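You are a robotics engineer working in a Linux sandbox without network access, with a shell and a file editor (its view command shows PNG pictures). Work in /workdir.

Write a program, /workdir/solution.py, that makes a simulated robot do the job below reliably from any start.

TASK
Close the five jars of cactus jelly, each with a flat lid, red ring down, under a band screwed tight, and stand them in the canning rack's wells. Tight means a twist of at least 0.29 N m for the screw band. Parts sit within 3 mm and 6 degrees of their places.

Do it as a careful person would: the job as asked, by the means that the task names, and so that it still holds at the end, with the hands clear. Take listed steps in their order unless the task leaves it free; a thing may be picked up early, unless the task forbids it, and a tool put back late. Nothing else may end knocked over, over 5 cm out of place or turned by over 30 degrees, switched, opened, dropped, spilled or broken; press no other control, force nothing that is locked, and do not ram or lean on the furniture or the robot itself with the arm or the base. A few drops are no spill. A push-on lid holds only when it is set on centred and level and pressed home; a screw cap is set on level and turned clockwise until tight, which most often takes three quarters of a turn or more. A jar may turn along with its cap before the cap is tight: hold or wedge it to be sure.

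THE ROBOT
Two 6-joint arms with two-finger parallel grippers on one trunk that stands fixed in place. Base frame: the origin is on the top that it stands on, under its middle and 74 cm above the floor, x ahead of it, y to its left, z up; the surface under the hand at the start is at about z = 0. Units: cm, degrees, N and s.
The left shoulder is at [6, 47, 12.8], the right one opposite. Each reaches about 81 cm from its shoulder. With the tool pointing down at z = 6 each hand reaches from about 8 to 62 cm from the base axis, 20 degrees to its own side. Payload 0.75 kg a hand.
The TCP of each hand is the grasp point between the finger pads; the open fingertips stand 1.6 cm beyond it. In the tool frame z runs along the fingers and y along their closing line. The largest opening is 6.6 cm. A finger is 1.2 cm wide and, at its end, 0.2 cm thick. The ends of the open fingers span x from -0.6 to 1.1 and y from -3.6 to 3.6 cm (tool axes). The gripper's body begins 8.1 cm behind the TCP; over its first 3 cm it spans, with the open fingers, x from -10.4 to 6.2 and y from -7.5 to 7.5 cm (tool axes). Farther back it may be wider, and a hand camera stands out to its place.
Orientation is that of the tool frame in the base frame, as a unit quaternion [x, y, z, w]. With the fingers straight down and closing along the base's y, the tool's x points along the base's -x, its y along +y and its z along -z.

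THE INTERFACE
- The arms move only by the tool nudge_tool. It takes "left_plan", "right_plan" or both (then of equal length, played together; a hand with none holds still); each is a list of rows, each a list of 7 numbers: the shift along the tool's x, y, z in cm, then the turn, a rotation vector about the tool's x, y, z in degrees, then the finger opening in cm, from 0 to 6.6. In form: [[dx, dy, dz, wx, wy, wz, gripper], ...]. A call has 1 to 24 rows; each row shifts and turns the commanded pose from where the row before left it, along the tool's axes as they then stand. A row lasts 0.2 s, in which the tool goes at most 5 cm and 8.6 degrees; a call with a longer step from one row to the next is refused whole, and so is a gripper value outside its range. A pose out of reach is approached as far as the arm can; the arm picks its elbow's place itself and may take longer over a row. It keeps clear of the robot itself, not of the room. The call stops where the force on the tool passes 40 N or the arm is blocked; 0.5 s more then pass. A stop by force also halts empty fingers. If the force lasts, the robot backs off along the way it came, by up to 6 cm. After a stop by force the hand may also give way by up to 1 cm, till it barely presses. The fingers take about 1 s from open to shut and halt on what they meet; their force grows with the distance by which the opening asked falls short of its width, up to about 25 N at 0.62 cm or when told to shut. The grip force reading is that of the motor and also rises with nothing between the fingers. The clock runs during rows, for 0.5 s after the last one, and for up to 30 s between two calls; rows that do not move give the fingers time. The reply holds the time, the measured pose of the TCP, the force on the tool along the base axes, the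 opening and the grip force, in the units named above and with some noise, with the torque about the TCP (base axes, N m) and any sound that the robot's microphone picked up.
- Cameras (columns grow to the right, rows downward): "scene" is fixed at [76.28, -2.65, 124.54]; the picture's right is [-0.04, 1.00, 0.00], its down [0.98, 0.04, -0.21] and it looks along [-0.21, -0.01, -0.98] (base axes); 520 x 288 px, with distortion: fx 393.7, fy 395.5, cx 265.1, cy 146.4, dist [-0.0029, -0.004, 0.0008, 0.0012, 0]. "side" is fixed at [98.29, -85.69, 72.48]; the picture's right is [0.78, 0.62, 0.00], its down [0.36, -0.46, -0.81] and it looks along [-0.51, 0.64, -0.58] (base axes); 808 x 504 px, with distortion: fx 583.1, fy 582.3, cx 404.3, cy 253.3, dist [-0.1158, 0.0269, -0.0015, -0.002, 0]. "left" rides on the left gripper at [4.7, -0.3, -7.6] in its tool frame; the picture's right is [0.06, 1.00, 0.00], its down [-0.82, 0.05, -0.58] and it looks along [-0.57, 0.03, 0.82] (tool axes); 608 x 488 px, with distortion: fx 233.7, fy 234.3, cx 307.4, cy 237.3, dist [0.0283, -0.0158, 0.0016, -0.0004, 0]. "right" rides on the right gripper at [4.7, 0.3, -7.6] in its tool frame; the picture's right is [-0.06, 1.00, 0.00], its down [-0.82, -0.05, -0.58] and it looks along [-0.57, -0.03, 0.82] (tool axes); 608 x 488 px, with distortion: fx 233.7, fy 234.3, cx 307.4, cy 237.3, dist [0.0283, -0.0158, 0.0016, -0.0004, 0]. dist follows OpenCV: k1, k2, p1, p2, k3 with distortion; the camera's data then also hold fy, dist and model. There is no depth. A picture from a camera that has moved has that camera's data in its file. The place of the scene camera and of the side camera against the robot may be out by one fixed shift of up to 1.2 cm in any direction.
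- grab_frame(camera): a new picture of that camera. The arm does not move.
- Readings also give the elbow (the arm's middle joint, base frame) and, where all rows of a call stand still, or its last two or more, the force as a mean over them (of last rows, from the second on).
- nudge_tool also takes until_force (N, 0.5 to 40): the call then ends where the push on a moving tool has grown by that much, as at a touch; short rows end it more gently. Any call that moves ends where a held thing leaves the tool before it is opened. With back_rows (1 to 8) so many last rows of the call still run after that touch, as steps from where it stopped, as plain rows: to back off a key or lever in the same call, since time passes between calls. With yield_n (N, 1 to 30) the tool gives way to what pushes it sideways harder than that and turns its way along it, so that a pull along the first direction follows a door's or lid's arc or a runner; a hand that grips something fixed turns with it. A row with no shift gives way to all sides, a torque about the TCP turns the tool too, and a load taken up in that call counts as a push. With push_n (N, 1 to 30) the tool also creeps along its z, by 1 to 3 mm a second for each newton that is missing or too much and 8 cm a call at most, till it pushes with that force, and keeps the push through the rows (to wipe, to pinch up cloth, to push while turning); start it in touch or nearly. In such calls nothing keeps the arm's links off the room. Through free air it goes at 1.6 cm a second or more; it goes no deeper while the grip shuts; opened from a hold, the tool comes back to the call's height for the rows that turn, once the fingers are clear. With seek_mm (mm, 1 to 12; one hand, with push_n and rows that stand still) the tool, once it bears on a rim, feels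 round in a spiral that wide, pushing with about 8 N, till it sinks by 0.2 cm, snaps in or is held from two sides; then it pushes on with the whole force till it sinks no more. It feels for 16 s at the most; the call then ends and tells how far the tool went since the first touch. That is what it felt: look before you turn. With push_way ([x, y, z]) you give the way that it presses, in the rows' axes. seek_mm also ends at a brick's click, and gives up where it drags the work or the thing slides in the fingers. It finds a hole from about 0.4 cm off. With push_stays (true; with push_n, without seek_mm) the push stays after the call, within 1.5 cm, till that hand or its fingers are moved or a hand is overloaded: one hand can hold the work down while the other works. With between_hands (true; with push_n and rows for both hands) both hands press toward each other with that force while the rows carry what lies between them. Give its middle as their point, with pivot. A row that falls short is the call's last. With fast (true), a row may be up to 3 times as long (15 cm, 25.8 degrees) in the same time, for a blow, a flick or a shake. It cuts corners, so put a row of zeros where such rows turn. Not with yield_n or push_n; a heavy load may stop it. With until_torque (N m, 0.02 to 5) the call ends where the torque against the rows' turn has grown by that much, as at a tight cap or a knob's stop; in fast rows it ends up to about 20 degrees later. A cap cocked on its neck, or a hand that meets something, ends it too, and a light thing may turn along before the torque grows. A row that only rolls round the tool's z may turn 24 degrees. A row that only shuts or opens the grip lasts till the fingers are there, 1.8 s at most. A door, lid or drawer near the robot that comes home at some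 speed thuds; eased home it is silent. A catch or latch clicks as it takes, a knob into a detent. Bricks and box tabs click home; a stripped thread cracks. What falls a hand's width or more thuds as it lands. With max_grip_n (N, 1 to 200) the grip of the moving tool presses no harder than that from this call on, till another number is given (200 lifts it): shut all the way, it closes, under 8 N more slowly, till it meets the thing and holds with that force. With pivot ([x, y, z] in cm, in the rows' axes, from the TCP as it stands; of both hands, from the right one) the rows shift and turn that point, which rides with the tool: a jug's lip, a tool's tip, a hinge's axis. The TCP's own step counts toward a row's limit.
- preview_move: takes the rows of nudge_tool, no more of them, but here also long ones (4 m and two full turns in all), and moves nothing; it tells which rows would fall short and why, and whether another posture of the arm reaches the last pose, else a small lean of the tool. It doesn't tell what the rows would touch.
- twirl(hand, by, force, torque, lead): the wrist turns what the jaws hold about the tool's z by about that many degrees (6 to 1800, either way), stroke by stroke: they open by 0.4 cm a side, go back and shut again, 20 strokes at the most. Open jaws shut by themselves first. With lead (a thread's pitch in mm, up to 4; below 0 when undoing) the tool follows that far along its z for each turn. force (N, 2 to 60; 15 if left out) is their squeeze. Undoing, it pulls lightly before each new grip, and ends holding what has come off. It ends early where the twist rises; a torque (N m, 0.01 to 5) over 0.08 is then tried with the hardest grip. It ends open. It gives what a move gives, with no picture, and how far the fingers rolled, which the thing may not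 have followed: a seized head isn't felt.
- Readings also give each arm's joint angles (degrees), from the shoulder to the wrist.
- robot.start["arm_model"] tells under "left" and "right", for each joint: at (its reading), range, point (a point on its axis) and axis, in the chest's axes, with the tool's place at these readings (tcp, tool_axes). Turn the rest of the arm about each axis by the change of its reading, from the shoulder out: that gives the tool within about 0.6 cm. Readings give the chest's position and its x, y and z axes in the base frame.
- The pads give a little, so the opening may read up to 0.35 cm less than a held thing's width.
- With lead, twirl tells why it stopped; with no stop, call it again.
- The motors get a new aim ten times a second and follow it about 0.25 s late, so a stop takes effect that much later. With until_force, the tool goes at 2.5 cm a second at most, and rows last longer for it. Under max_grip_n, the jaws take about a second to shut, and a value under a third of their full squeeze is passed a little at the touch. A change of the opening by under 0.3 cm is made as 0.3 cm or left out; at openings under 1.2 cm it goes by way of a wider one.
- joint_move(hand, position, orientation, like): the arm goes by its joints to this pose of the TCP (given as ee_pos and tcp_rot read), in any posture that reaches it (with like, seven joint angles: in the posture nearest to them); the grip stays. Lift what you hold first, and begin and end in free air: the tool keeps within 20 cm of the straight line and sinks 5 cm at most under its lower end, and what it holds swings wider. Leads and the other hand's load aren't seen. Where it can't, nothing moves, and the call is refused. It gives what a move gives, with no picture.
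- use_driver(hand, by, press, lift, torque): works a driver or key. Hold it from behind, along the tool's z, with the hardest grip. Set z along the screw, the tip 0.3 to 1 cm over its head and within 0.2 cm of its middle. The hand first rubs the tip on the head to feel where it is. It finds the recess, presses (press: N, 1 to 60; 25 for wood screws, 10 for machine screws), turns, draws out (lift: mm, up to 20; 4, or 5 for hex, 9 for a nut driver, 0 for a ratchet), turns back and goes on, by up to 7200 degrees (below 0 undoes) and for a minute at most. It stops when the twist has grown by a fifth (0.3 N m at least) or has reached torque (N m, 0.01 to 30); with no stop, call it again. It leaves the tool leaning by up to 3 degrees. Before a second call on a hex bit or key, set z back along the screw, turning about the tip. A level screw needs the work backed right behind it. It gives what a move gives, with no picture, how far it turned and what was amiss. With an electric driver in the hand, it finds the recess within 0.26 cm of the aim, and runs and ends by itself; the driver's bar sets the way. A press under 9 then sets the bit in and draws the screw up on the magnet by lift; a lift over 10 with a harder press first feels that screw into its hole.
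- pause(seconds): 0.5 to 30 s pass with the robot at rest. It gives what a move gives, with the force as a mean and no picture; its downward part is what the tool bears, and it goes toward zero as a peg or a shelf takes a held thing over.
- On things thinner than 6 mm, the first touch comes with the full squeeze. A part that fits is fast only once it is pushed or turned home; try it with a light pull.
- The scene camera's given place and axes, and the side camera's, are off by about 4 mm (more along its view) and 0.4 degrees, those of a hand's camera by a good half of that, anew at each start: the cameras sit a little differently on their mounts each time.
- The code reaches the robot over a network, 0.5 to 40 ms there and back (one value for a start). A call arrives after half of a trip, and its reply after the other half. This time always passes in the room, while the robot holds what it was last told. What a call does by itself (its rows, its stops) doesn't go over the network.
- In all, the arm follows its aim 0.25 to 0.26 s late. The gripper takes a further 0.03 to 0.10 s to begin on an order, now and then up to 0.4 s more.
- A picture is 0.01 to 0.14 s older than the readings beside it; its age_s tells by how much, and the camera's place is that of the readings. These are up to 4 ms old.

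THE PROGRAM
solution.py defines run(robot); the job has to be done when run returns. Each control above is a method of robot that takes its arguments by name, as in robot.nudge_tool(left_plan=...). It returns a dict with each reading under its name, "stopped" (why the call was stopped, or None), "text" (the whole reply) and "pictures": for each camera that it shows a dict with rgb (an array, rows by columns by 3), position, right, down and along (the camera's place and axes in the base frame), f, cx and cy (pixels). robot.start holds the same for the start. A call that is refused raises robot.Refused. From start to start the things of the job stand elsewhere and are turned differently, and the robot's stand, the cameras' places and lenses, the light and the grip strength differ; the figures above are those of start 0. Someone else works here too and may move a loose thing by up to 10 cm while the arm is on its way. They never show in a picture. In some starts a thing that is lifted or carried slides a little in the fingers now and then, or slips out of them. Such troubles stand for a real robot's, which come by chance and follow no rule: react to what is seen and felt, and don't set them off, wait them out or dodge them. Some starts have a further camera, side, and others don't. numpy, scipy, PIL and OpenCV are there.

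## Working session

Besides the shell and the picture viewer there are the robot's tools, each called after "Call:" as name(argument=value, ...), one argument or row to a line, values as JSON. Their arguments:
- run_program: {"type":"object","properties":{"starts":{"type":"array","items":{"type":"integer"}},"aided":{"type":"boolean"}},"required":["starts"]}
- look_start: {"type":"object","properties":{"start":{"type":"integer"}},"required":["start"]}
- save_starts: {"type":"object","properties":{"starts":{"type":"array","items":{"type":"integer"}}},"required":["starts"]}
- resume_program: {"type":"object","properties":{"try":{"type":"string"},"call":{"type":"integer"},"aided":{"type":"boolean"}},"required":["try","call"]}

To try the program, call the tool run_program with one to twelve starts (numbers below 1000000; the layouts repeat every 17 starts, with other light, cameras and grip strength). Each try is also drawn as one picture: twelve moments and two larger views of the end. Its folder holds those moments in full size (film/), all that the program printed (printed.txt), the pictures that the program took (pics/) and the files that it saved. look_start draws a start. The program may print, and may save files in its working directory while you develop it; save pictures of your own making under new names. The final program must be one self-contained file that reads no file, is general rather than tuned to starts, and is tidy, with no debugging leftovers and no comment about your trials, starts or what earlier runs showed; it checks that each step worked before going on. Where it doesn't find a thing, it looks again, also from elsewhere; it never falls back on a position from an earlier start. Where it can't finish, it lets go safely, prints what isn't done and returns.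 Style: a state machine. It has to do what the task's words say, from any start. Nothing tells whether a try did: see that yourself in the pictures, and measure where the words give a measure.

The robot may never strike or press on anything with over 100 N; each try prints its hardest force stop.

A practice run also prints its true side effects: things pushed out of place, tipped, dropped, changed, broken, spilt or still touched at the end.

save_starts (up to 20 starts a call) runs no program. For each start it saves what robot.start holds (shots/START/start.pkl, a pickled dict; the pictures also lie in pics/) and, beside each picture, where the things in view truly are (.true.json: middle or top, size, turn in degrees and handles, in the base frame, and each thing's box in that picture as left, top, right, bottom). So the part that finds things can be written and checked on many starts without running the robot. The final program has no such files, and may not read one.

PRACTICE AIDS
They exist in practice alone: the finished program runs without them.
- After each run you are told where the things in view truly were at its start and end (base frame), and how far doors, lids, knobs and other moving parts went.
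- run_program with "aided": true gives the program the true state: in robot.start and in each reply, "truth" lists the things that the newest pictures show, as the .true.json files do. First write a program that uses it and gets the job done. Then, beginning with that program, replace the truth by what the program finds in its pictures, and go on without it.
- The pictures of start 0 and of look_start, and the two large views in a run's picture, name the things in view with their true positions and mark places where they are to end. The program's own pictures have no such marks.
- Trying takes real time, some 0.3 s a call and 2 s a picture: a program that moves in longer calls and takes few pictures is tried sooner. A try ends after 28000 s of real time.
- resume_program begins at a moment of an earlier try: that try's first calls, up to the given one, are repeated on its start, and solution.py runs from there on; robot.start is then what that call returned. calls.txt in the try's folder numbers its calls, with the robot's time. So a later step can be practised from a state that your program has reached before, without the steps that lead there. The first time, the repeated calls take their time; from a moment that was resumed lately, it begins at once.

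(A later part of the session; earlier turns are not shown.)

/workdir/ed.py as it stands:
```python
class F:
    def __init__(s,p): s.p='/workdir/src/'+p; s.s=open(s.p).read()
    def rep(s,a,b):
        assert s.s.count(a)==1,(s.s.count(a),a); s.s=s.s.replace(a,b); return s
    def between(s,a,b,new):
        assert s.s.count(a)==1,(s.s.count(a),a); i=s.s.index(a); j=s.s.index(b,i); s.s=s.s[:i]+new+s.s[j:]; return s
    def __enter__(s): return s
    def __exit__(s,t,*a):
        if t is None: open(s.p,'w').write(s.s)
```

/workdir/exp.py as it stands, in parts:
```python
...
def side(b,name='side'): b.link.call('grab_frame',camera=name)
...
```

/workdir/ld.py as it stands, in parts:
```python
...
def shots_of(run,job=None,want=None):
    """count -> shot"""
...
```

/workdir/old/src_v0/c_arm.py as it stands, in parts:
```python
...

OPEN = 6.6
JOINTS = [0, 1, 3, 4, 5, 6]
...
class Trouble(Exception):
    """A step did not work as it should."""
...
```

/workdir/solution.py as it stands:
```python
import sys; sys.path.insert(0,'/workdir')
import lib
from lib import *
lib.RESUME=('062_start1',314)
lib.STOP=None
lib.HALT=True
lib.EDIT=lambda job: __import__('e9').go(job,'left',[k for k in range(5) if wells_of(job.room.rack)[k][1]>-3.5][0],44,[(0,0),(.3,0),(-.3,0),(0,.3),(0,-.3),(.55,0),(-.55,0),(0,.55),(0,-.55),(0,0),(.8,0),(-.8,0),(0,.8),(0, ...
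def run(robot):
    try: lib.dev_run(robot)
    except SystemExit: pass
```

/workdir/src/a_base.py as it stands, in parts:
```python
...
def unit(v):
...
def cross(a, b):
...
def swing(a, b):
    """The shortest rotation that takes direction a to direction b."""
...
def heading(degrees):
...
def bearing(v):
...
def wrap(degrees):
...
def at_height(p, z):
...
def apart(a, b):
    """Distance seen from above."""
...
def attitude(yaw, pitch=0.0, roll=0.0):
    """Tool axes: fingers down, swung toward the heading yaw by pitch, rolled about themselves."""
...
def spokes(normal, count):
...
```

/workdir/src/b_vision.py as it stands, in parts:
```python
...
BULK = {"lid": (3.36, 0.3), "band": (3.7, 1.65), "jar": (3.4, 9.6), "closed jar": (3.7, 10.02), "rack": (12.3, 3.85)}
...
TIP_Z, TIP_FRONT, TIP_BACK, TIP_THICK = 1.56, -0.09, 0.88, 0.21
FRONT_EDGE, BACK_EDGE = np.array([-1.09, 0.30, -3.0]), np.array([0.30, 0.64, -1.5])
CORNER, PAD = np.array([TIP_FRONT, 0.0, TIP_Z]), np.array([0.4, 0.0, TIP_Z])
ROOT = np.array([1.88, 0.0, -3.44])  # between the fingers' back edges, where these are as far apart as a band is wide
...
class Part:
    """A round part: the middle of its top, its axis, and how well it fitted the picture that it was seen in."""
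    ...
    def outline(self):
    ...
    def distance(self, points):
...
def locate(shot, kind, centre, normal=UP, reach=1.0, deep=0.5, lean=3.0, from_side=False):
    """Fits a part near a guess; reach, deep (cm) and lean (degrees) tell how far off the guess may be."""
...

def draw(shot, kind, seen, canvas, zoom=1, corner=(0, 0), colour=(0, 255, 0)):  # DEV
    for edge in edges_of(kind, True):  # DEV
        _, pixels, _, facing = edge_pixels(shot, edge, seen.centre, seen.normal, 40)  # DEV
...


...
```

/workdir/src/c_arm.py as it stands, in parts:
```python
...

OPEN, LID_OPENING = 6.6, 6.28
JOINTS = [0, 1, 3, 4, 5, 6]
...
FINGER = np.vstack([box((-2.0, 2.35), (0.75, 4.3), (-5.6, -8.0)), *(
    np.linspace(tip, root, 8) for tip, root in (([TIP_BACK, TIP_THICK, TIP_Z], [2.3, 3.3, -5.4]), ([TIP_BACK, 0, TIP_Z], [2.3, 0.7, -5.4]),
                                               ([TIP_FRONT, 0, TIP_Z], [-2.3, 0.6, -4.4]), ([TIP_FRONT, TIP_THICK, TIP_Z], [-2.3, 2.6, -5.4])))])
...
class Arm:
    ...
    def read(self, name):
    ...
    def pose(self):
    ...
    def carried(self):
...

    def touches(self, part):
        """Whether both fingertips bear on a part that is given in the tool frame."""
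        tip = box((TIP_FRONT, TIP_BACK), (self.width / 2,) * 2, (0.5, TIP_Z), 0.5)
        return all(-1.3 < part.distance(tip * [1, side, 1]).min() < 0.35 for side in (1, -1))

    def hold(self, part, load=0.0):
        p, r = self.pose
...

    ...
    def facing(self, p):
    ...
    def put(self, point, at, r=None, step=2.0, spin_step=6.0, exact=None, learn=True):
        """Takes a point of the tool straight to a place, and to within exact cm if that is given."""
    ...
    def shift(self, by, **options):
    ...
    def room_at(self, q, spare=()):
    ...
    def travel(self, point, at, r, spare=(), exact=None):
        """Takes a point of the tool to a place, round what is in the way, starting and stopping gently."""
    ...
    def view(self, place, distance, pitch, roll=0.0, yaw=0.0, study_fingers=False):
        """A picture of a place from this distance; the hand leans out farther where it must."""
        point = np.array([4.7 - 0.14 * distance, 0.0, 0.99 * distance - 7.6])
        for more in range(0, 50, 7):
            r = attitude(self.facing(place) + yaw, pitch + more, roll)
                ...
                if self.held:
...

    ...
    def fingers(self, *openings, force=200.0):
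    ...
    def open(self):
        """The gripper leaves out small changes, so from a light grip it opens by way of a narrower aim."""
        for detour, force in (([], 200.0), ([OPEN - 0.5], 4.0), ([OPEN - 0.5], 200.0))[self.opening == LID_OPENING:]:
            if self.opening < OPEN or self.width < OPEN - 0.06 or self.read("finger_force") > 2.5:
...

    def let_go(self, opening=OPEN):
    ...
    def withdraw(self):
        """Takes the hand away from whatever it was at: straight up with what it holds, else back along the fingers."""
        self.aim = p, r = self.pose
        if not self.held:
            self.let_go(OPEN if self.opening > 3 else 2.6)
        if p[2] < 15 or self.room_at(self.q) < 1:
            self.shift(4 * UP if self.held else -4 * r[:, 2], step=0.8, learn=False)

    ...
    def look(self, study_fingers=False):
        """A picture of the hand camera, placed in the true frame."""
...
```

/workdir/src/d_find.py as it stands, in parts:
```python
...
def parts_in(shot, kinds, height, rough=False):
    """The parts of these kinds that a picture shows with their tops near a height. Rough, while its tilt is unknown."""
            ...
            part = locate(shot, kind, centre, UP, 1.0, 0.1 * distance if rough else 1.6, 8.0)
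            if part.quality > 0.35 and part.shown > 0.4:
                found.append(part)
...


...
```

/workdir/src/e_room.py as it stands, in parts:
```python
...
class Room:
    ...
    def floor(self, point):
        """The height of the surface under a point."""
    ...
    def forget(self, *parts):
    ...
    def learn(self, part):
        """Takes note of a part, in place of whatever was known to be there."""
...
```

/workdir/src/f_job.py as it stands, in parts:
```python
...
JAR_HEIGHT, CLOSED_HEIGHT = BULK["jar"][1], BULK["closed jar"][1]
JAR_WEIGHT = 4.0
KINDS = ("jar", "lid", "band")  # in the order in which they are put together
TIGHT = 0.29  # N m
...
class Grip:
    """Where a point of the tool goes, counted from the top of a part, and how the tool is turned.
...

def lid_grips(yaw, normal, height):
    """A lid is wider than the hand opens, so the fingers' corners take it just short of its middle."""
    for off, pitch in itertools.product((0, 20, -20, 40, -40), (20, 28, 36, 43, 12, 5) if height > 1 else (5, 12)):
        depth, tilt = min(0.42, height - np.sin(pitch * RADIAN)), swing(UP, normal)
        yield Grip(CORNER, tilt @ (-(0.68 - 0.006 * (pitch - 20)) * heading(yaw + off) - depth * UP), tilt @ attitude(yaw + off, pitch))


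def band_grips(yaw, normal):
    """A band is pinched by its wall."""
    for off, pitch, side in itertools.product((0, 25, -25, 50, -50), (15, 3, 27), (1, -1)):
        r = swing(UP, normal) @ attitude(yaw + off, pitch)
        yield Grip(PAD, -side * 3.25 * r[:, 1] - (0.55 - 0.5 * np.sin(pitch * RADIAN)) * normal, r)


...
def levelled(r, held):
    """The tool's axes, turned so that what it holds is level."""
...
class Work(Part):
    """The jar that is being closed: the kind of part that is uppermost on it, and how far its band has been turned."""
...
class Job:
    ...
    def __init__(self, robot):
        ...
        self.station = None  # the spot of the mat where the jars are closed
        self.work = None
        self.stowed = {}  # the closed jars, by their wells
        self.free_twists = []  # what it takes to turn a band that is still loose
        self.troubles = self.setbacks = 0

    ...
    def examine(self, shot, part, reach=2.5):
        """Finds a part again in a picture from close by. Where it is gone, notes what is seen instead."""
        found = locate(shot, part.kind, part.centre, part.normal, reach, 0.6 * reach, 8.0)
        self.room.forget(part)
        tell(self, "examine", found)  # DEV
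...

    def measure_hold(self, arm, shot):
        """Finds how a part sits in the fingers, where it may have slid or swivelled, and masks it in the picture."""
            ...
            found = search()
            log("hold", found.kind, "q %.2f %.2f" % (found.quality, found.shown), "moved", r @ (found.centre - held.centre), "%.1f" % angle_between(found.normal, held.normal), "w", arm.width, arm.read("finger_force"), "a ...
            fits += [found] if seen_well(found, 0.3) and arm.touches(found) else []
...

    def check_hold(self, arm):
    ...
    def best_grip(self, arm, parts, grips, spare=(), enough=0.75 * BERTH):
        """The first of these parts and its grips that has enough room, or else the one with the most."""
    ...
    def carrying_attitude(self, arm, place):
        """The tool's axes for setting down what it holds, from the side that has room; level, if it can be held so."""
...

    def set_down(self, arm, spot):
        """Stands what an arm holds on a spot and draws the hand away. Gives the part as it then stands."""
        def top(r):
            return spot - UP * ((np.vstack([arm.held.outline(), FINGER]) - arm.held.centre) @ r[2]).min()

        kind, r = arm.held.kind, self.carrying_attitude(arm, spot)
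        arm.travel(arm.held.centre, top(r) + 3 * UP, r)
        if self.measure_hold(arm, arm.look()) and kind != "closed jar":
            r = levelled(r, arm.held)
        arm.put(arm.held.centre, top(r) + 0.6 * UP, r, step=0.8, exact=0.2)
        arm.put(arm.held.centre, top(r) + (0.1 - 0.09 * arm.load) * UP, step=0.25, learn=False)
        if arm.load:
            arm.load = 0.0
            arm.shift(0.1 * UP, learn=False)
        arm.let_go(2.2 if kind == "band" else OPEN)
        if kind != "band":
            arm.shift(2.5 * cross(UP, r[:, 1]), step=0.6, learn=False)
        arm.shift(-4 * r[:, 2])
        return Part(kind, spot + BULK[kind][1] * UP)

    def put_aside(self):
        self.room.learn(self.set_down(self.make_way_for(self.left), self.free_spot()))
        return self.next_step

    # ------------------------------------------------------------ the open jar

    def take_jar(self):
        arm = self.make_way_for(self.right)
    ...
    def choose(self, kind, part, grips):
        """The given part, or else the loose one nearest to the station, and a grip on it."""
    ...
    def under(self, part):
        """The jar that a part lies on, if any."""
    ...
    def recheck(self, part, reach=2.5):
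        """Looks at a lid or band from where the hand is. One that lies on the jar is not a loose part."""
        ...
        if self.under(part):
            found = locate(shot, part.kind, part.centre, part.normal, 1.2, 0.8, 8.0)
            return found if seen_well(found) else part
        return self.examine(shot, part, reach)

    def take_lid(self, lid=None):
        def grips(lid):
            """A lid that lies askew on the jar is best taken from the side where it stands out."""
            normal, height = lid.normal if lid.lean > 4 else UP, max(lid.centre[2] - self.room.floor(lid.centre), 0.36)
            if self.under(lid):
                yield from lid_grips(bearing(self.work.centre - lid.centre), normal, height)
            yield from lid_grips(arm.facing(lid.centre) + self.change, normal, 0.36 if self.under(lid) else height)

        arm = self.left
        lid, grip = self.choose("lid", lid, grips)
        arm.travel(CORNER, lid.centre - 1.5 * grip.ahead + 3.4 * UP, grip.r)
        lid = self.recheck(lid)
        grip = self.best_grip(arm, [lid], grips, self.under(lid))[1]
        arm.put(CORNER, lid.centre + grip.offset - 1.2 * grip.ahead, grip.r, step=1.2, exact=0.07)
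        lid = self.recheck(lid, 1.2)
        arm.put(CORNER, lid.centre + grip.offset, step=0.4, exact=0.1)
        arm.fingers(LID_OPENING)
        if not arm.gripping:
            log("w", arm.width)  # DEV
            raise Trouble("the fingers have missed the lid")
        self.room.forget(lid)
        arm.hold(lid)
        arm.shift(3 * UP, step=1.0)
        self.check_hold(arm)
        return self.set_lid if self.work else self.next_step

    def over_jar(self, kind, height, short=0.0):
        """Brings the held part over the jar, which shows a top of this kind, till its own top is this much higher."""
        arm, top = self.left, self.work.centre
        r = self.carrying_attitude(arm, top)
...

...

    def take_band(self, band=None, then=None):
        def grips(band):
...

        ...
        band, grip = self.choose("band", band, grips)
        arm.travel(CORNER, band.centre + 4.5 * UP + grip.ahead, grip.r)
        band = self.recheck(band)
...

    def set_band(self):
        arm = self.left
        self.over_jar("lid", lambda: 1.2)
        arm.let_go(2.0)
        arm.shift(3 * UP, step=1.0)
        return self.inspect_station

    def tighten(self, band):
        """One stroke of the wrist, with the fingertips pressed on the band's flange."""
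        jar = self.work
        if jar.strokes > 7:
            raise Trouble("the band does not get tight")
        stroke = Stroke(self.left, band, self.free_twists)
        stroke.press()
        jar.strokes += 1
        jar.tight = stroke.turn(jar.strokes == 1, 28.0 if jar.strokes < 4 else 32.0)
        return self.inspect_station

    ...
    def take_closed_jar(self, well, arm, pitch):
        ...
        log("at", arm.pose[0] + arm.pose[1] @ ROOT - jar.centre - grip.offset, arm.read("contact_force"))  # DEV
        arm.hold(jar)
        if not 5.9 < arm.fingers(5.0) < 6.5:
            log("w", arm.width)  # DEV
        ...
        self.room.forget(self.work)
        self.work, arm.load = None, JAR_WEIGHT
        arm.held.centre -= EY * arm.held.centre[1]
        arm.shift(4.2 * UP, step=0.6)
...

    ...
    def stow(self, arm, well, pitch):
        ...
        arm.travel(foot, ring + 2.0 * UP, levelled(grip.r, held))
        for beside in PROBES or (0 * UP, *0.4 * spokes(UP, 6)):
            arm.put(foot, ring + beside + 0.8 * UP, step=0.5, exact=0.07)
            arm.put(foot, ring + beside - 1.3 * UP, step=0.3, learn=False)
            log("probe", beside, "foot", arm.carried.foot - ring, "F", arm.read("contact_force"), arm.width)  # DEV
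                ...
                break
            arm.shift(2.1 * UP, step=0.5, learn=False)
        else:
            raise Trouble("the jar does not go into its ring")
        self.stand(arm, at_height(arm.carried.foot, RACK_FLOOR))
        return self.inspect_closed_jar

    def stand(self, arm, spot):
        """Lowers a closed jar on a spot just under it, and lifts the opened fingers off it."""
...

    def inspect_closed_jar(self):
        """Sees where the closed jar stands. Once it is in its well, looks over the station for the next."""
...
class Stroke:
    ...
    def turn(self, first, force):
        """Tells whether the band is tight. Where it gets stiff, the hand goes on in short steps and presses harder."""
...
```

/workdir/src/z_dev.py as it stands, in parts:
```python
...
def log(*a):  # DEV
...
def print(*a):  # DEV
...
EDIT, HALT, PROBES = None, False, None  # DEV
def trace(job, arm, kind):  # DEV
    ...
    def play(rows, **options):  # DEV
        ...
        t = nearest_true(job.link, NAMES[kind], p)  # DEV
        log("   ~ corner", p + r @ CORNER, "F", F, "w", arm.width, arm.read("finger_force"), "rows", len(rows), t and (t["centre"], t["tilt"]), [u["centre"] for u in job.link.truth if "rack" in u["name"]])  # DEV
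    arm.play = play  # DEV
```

View /workdir/w/a.png

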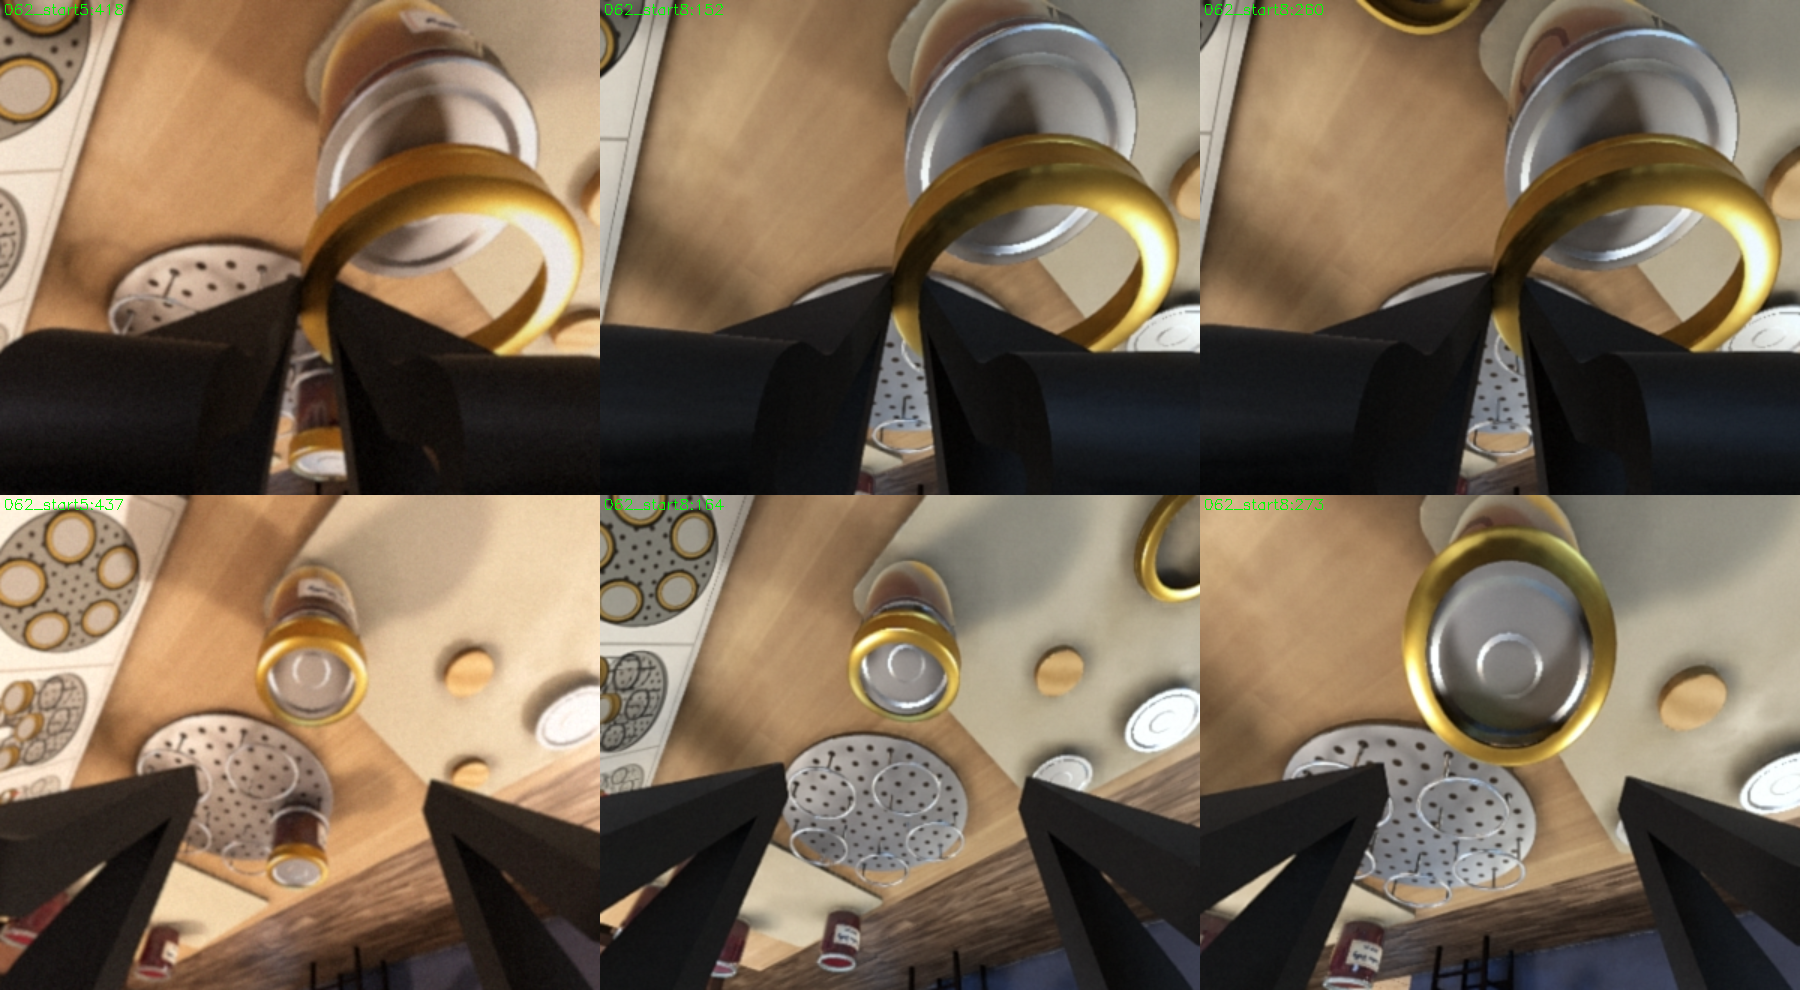

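```bash
cd /workdir && python - <<'E'
from ed import F
with F('b_vision.py') as f:
    f.rep("CORNER, PAD = np.array([TIP_FRONT, 0.0, TIP_Z]), np.array([0.4, 0.0, TIP_Z])","PAD, HEEL = np.array([0.4, 0.0, TIP_Z]), np.array([TIP_BACK, 0.0, TIP_Z])")
    f.rep('''def draw(shot, kind''','''def locate_tilted(shot, part):
    """A part that has fitted poorly may lie at a slant."""
    if part.quality > 0.58:
        return part
    slants = [turn(axis, 15) @ part.normal for axis in spokes(part.normal, 6)]
    fits = [locate(shot, part.kind, part.centre, normal, 0.8, 1.2, 12.0) for normal in slants]
    return max([part, *fits], key=lambda fit: fit.quality * min(fit.shown + 0.4, 1) + 0.05 * (fit is part))


def draw(shot, kind''')
with F('d_find.py') as f:
    f.rep("""            if part.quality > 0.35 and""","""            part = part if rough or distance > 30 else locate_tilted(shot, part)
            if part.quality > 0.35 and""")
with F('c_arm.py') as f:
    f.rep("OPEN, LID_OPENING = 6.6, 6.28","OPEN = 6.6")
    f.between("    def touches(self","    def hold(self",'''    def touches(self, part):
        """Whether both fingers bear on a part that is given in the tool frame."""
        face = np.vstack([np.linspace([x, 0, TIP_Z], [1.9 * x - 0.5, 0.16, 0], 4) for x in (TIP_FRONT, 0.4, TIP_BACK)])
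        return all(-1.3 < part.distance((face + EY * self.width / 2) * [1, side, 1]).min() < 0.35 for side in (1, -1))

''')
    f.rep("""        point = np.array([4.7 - 0.14 * distance, 0.0, 0.99 * distance - 7.6])
""","""        aside = np.copysign(0.5 * distance + 1.5, -self.held.centre[1] - 1) if self.held else 0.0
        point = np.array([4.7 - 0.14 * distance, aside, 0.99 * distance - 7.6])
""")
    f.rep("""(([], 200.0), ([OPEN - 0.5], 4.0), ([OPEN - 0.5], 200.0))[self.opening == LID_OPENING:]:""","""(([], 200.0), ([OPEN - 0.5], 4.0), ([OPEN - 0.5], 200.0)):""")
    f.rep('''        """Takes the hand away from whatever it was at: straight up with what it holds, else back along the fingers."""
        self.aim = p, r = self.pose
''','''        """Lifts the hand off whatever it was at."""
        self.aim = self.pose
''')
    f.rep("""        if p[2] < 15 or self.room_at(self.q) < 1:
            self.shift(4 * UP if self.held else -4 * r[:, 2], step=0.8, learn=False)""","""        if self.aim[0][2] < 15 or self.room_at(self.q) < 1:
            self.shift(4.5 * UP, step=0.7, learn=False)""")
with F('z_dev.py') as f:
    f.rep("r @ CORNER","r @ HEEL")
with F('f_job.py') as f:
    f.between("def lid_grips(","def band_grips(",'''def lid_grips(yaw, normal, height):
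    """A lid is wider than the fingertips open, so they come down beyond its middle and draw back round it."""
    for off, pitch in itertools.product((0, 20, -20, 40, -40), (28, 36, 44, 16)):
        tilt = swing(UP, normal)
        r = tilt @ attitude(yaw + off, pitch)
        depth = np.clip(height - 3.3 * abs(r[2, 1]) + 0.05, 0.3, 1.25)
        beyond_middle = (depth - 0.1) * np.tan((pitch + 11.3) * RADIAN) - 0.2
        yield Grip(HEEL, tilt @ (beyond_middle * heading(yaw + off) - depth * UP), r, ((0.0, 0.0), (1.7, 0.0), (1.7, 3.0)))


''')
    f.rep("(found.centre - CORNER)","(found.centre - HEEL)")
    f.rep("""        found = locate(shot, part.kind, part.centre, part.normal, reach, 0.6 * reach, 8.0)
""","""        found = locate_tilted(shot, locate(shot, part.kind, part.centre, part.normal, reach, 0.6 * reach, 8.0))
""")
    f.rep("""            found = locate(shot, part.kind, part.centre, part.normal, 1.2, 0.8, 8.0)
""","""            found = locate_tilted(shot, locate(shot, part.kind, part.centre, part.normal, 1.2, 0.8, 8.0))
""")
    f.between("    def take_lid(self","    def over_jar(",'''    def take_lid(self, lid=None):
        def grips(lid):
            """A lid that lies askew on the jar is best taken along the way that it has strayed."""
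            normal, height = lid.normal if lid.lean > 4 else UP, max(lid.centre[2] - self.room.floor(lid.centre), 0.36)
            if self.under(lid):
                strayed = wrap(2 * (bearing(self.work.centre - lid.centre) - arm.facing(lid.centre))) / 2
                yield from itertools.islice(lid_grips(arm.facing(lid.centre) + strayed, normal, 0.8), 4)
            yield from lid_grips(arm.facing(lid.centre) + self.change, normal, 0.36 if self.under(lid) else height)

        arm = self.left
        lid, grip = self.choose("lid", lid, grips)
        arm.travel(HEEL, lid.centre + 3.2 * UP, grip.r)
        lid = self.recheck(lid)
        grip = self.best_grip(arm, [lid], grips, self.under(lid))[1]
        at, beyond_it = lid.centre + grip.offset, 1.7 * unit(cross(grip.r[:, 1], lid.normal))
        arm.put(HEEL, at + beyond_it + 1.6 * UP, grip.r, step=1.0, exact=0.1)
        arm.put(HEEL, at + beyond_it, step=0.5, exact=0.1)
        arm.put(HEEL, at, step=0.4)
        log("at", arm.pose[0] + arm.pose[1] @ HEEL - at, arm.read("contact_force"))  # DEV
        if arm.fingers(5.6, force=LID_SQUEEZE) < 6.0:
            log("w", arm.width)  # DEV
            raise Trouble("the fingers have missed the lid")
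        self.room.forget(lid)
        arm.hold(lid)
        arm.shift(3 * UP, step=1.0)
        self.check_hold(arm)
        return self.set_lid if self.work else self.next_step

''')
    f.between("    def over_jar(","    def take_band(",'''    def over_jar(self, kind):
        """Brings the held part over the jar, and measures both; the jar shows a top of this kind."""
        arm, top = self.left, self.work.centre
        r = self.carrying_attitude(arm, top)
        arm.travel(arm.held.centre, top + 4.0 * UP + (2.5 if kind == "jar" else 1.5) * cross(r[:, 1], UP), r, exact=0.2)
        found = locate(self.check_hold(arm), kind, top + (kind == "lid") * LID_RISE * UP, UP, 1.0, 0.4, 2.0)
        log("under it", found.centre - top, "q %.2f %.2f" % (found.quality, found.shown))  # DEV
        if found.quality < 0.4 or found.shown < 0.2:
            raise Trouble("the jar is not where it was")
        self.work.centre = at_height(found.centre, top[2])

    def lower_on_jar(self, height, above, beside=0.0):
        """Levels the held part a little above the jar, and lowers it till its top is this much higher than the rim."""
        arm, top = self.left, self.work.centre + beside + height * UP
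        arm.put(arm.held.centre, top + above * UP, levelled(arm.aim[1], arm.held), step=0.8, exact=0.05)
        arm.put(arm.held.centre, top, step=0.3, exact=0.08)
        log("lowered", arm.carried.centre - top, arm.read("contact_force"))  # DEV

    def set_lid(self):
        arm = self.left
        self.over_jar("jar")
        self.lower_on_jar(LID_RISE + 0.1, 1.4)
        self.leave(arm)
        return self.inspect_station

''')
    f.rep("arm.travel(CORNER, band.centre + 4.5 * UP + grip.ahead, grip.r)","arm.travel(PAD, band.centre + 4.5 * UP + 0.5 * grip.ahead, grip.r)")
    f.between("    def set_band(self):","    def tighten(",'''    def set_band(self):
        """A band whose wall catches on the lid swivels in the fingers; it is then tried again, nearer to that side."""
        arm, beside = self.left, np.zeros(3)
        self.over_jar("lid")
        for _ in range(3):
            self.lower_on_jar(1.25, 0.85, beside)
            self.check_hold(arm)
            if arm.carried.lean < 3.5:
                break
            beside -= 0.15 * unit(at_height(arm.carried.normal, 0.0))
            arm.shift(1.2 * UP, step=0.5)
        else:
            raise Trouble("the band catches on the lid")
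        self.leave(arm)
        return self.inspect_station

''')
    f.between("    def set_down(self","    def put_aside(",'''    def set_down(self, arm, spot):
        """Stands what an arm holds on a spot and takes the hand away. Gives the part as it then stands."""
        def top(r):
            return spot - UP * ((np.vstack([arm.held.outline(), FINGER]) - arm.held.centre) @ r[2]).min()

        kind, r = arm.held.kind, self.carrying_attitude(arm, spot)
        arm.travel(arm.held.centre, top(r) + 3 * UP, r)
        if kind != "closed jar" and self.measure_hold(arm, arm.look()):
            r = levelled(r, arm.held)
        arm.put(arm.held.centre, top(r) + 0.6 * UP, r, step=0.8, exact=0.2)
        arm.put(arm.held.centre, top(r) + (0.1 - 0.09 * arm.load) * UP, step=0.25, learn=False)
        self.leave(arm)
        return Part(kind, spot + BULK[kind][1] * UP)

    @staticmethod
    def leave(arm):
        """Lets go of what has been set down, and takes the fingers off it the way they came."""
        kind, ahead = arm.held.kind, unit(cross(arm.aim[1][:, 1], UP))
        if arm.load:
            arm.load = 0.0
            arm.shift(0.1 * UP, learn=False)
        arm.let_go(2.0 if kind == "band" else OPEN)
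        way = {"jar": -2.5 * ahead, "lid": 1.5 * ahead}.get(kind, 1.5 * UP)
        arm.shift(way, step=0.5, learn=False)
        arm.shift(3.2 * UP - (kind == "jar") * 2.5 * ahead, step=0.9)

''')
    f.between("        self.stand(arm, at_height","    def inspect_closed_jar(",'''        spot = at_height(arm.carried.foot, RACK_FLOOR)
        arm.put(foot, spot - 0.2 * UP, step=0.3, learn=False)
        log("down", arm.carried.foot - spot, "F", arm.read("contact_force"))  # DEV
        self.work = self.room.learn(Work(spot + JAR_HEIGHT * UP, closed=True))
        self.leave(arm)
        return self.inspect_closed_jar

''')
    f.rep("""        for beside in PROBES or (0 * UP, *0.4 * spokes(UP, 6)):
""","""        for ahead, aside in ((0.1, 0), (0.6, 0), (-0.35, 0), (0.1, 0.55), (0.1, -0.55), (1.1, 0)):
            beside = ahead * grip.ahead + aside * cross(UP, grip.ahead)
""")
    f.rep("ring + beside - 1.3 * UP","ring + beside - 1.5 * UP")
    f.rep("arm.shift(2.1 * UP, step=0.5, learn=False)","arm.shift(2.3 * UP, step=0.5, learn=False)")
    f.rep("        arm.hold(jar)\n","")
    f.rep("        self.work, arm.load = None, JAR_WEIGHT\n","        self.work = None\n        arm.hold(jar, JAR_WEIGHT)\n")
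    f.rep("JAR_WEIGHT = 4.0\n","LID_RISE = 0.19  # a seated lid's top above the rim\nJAR_WEIGHT, LID_SQUEEZE = 4.0, 9.0  # N\n")
E
grep -n "CORNER\|LID_OPENING\|PROBES" src/*.py; cat > t42.py <<'E'
from ld import *
import time
for run,calls in (('062_start5',(437,)),('062_start8',(164,189,273,276))):
    S=shots_of(run,None,lambda c,h:c in calls)
    for c in calls:
        t=time.time(); print(run,c,[(p.kind,p.centre,round(p.lean),round(p.quality,2)) for p in parts_in(S[c],KINDS,11.2) if apart(p.centre,[40.5,10])<4],time.time()-t)
E
python t42.py
```

```text
src/z_dev.py:49:EDIT, HALT, PROBES = None, False, None  # DEV
062_start5 437 [('band', array([40.2 , 10.18, 11.95]), 19, np.float64(0.69))] 0.24447989463806152
062_start8 164 [('band', array([41.17,  8.96, 11.87]), 20, np.float64(0.7))] 0.5124053955078125
062_start8 189 [('band', array([40.14, 10.89, 11.54]), 6, np.float64(0.48))] 0.40756726264953613
062_start8 273 [('band', array([40.89,  9.92, 11.84]), 16, np.float64(0.73))] 0.40819764137268066
062_start8 276 [('band', array([40.96,  9.79, 11.45]), 18, np.float64(0.56))] 0.34948039054870605
```

```bash
cd /workdir && cat dv.sh && cat lib.py && wc -l src/*.py && ls runs | tail -5
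```

```text
#!/bin/bash
# dv.sh [resume-run call] [STOP] [extra code] : writes the development stub
cat > /workdir/solution.py <<EOT
import sys; sys.path.insert(0,'/workdir')
import lib
from lib import *
lib.RESUME=$([ -n "$1" ] && [ "$1" != - ] && echo "('$1',$2)" || echo None)
lib.STOP=${3:-None}
$4
def run(robot):
    try: lib.dev_run(robot)
    except SystemExit: pass
EOT
import glob
for _f in sorted(glob.glob('/workdir/src/*.py')): exec(compile(open(_f).read(),_f,'exec'))
    91 src/a_base.py
   379 src/b_vision.py
   420 src/c_arm.py
    53 src/d_find.py
   160 src/e_room.py
   800 src/f_job.py
    58 src/z_dev.py
  1961 total
069_start1
070_start1
071_start1
072_start1
073_start1
```

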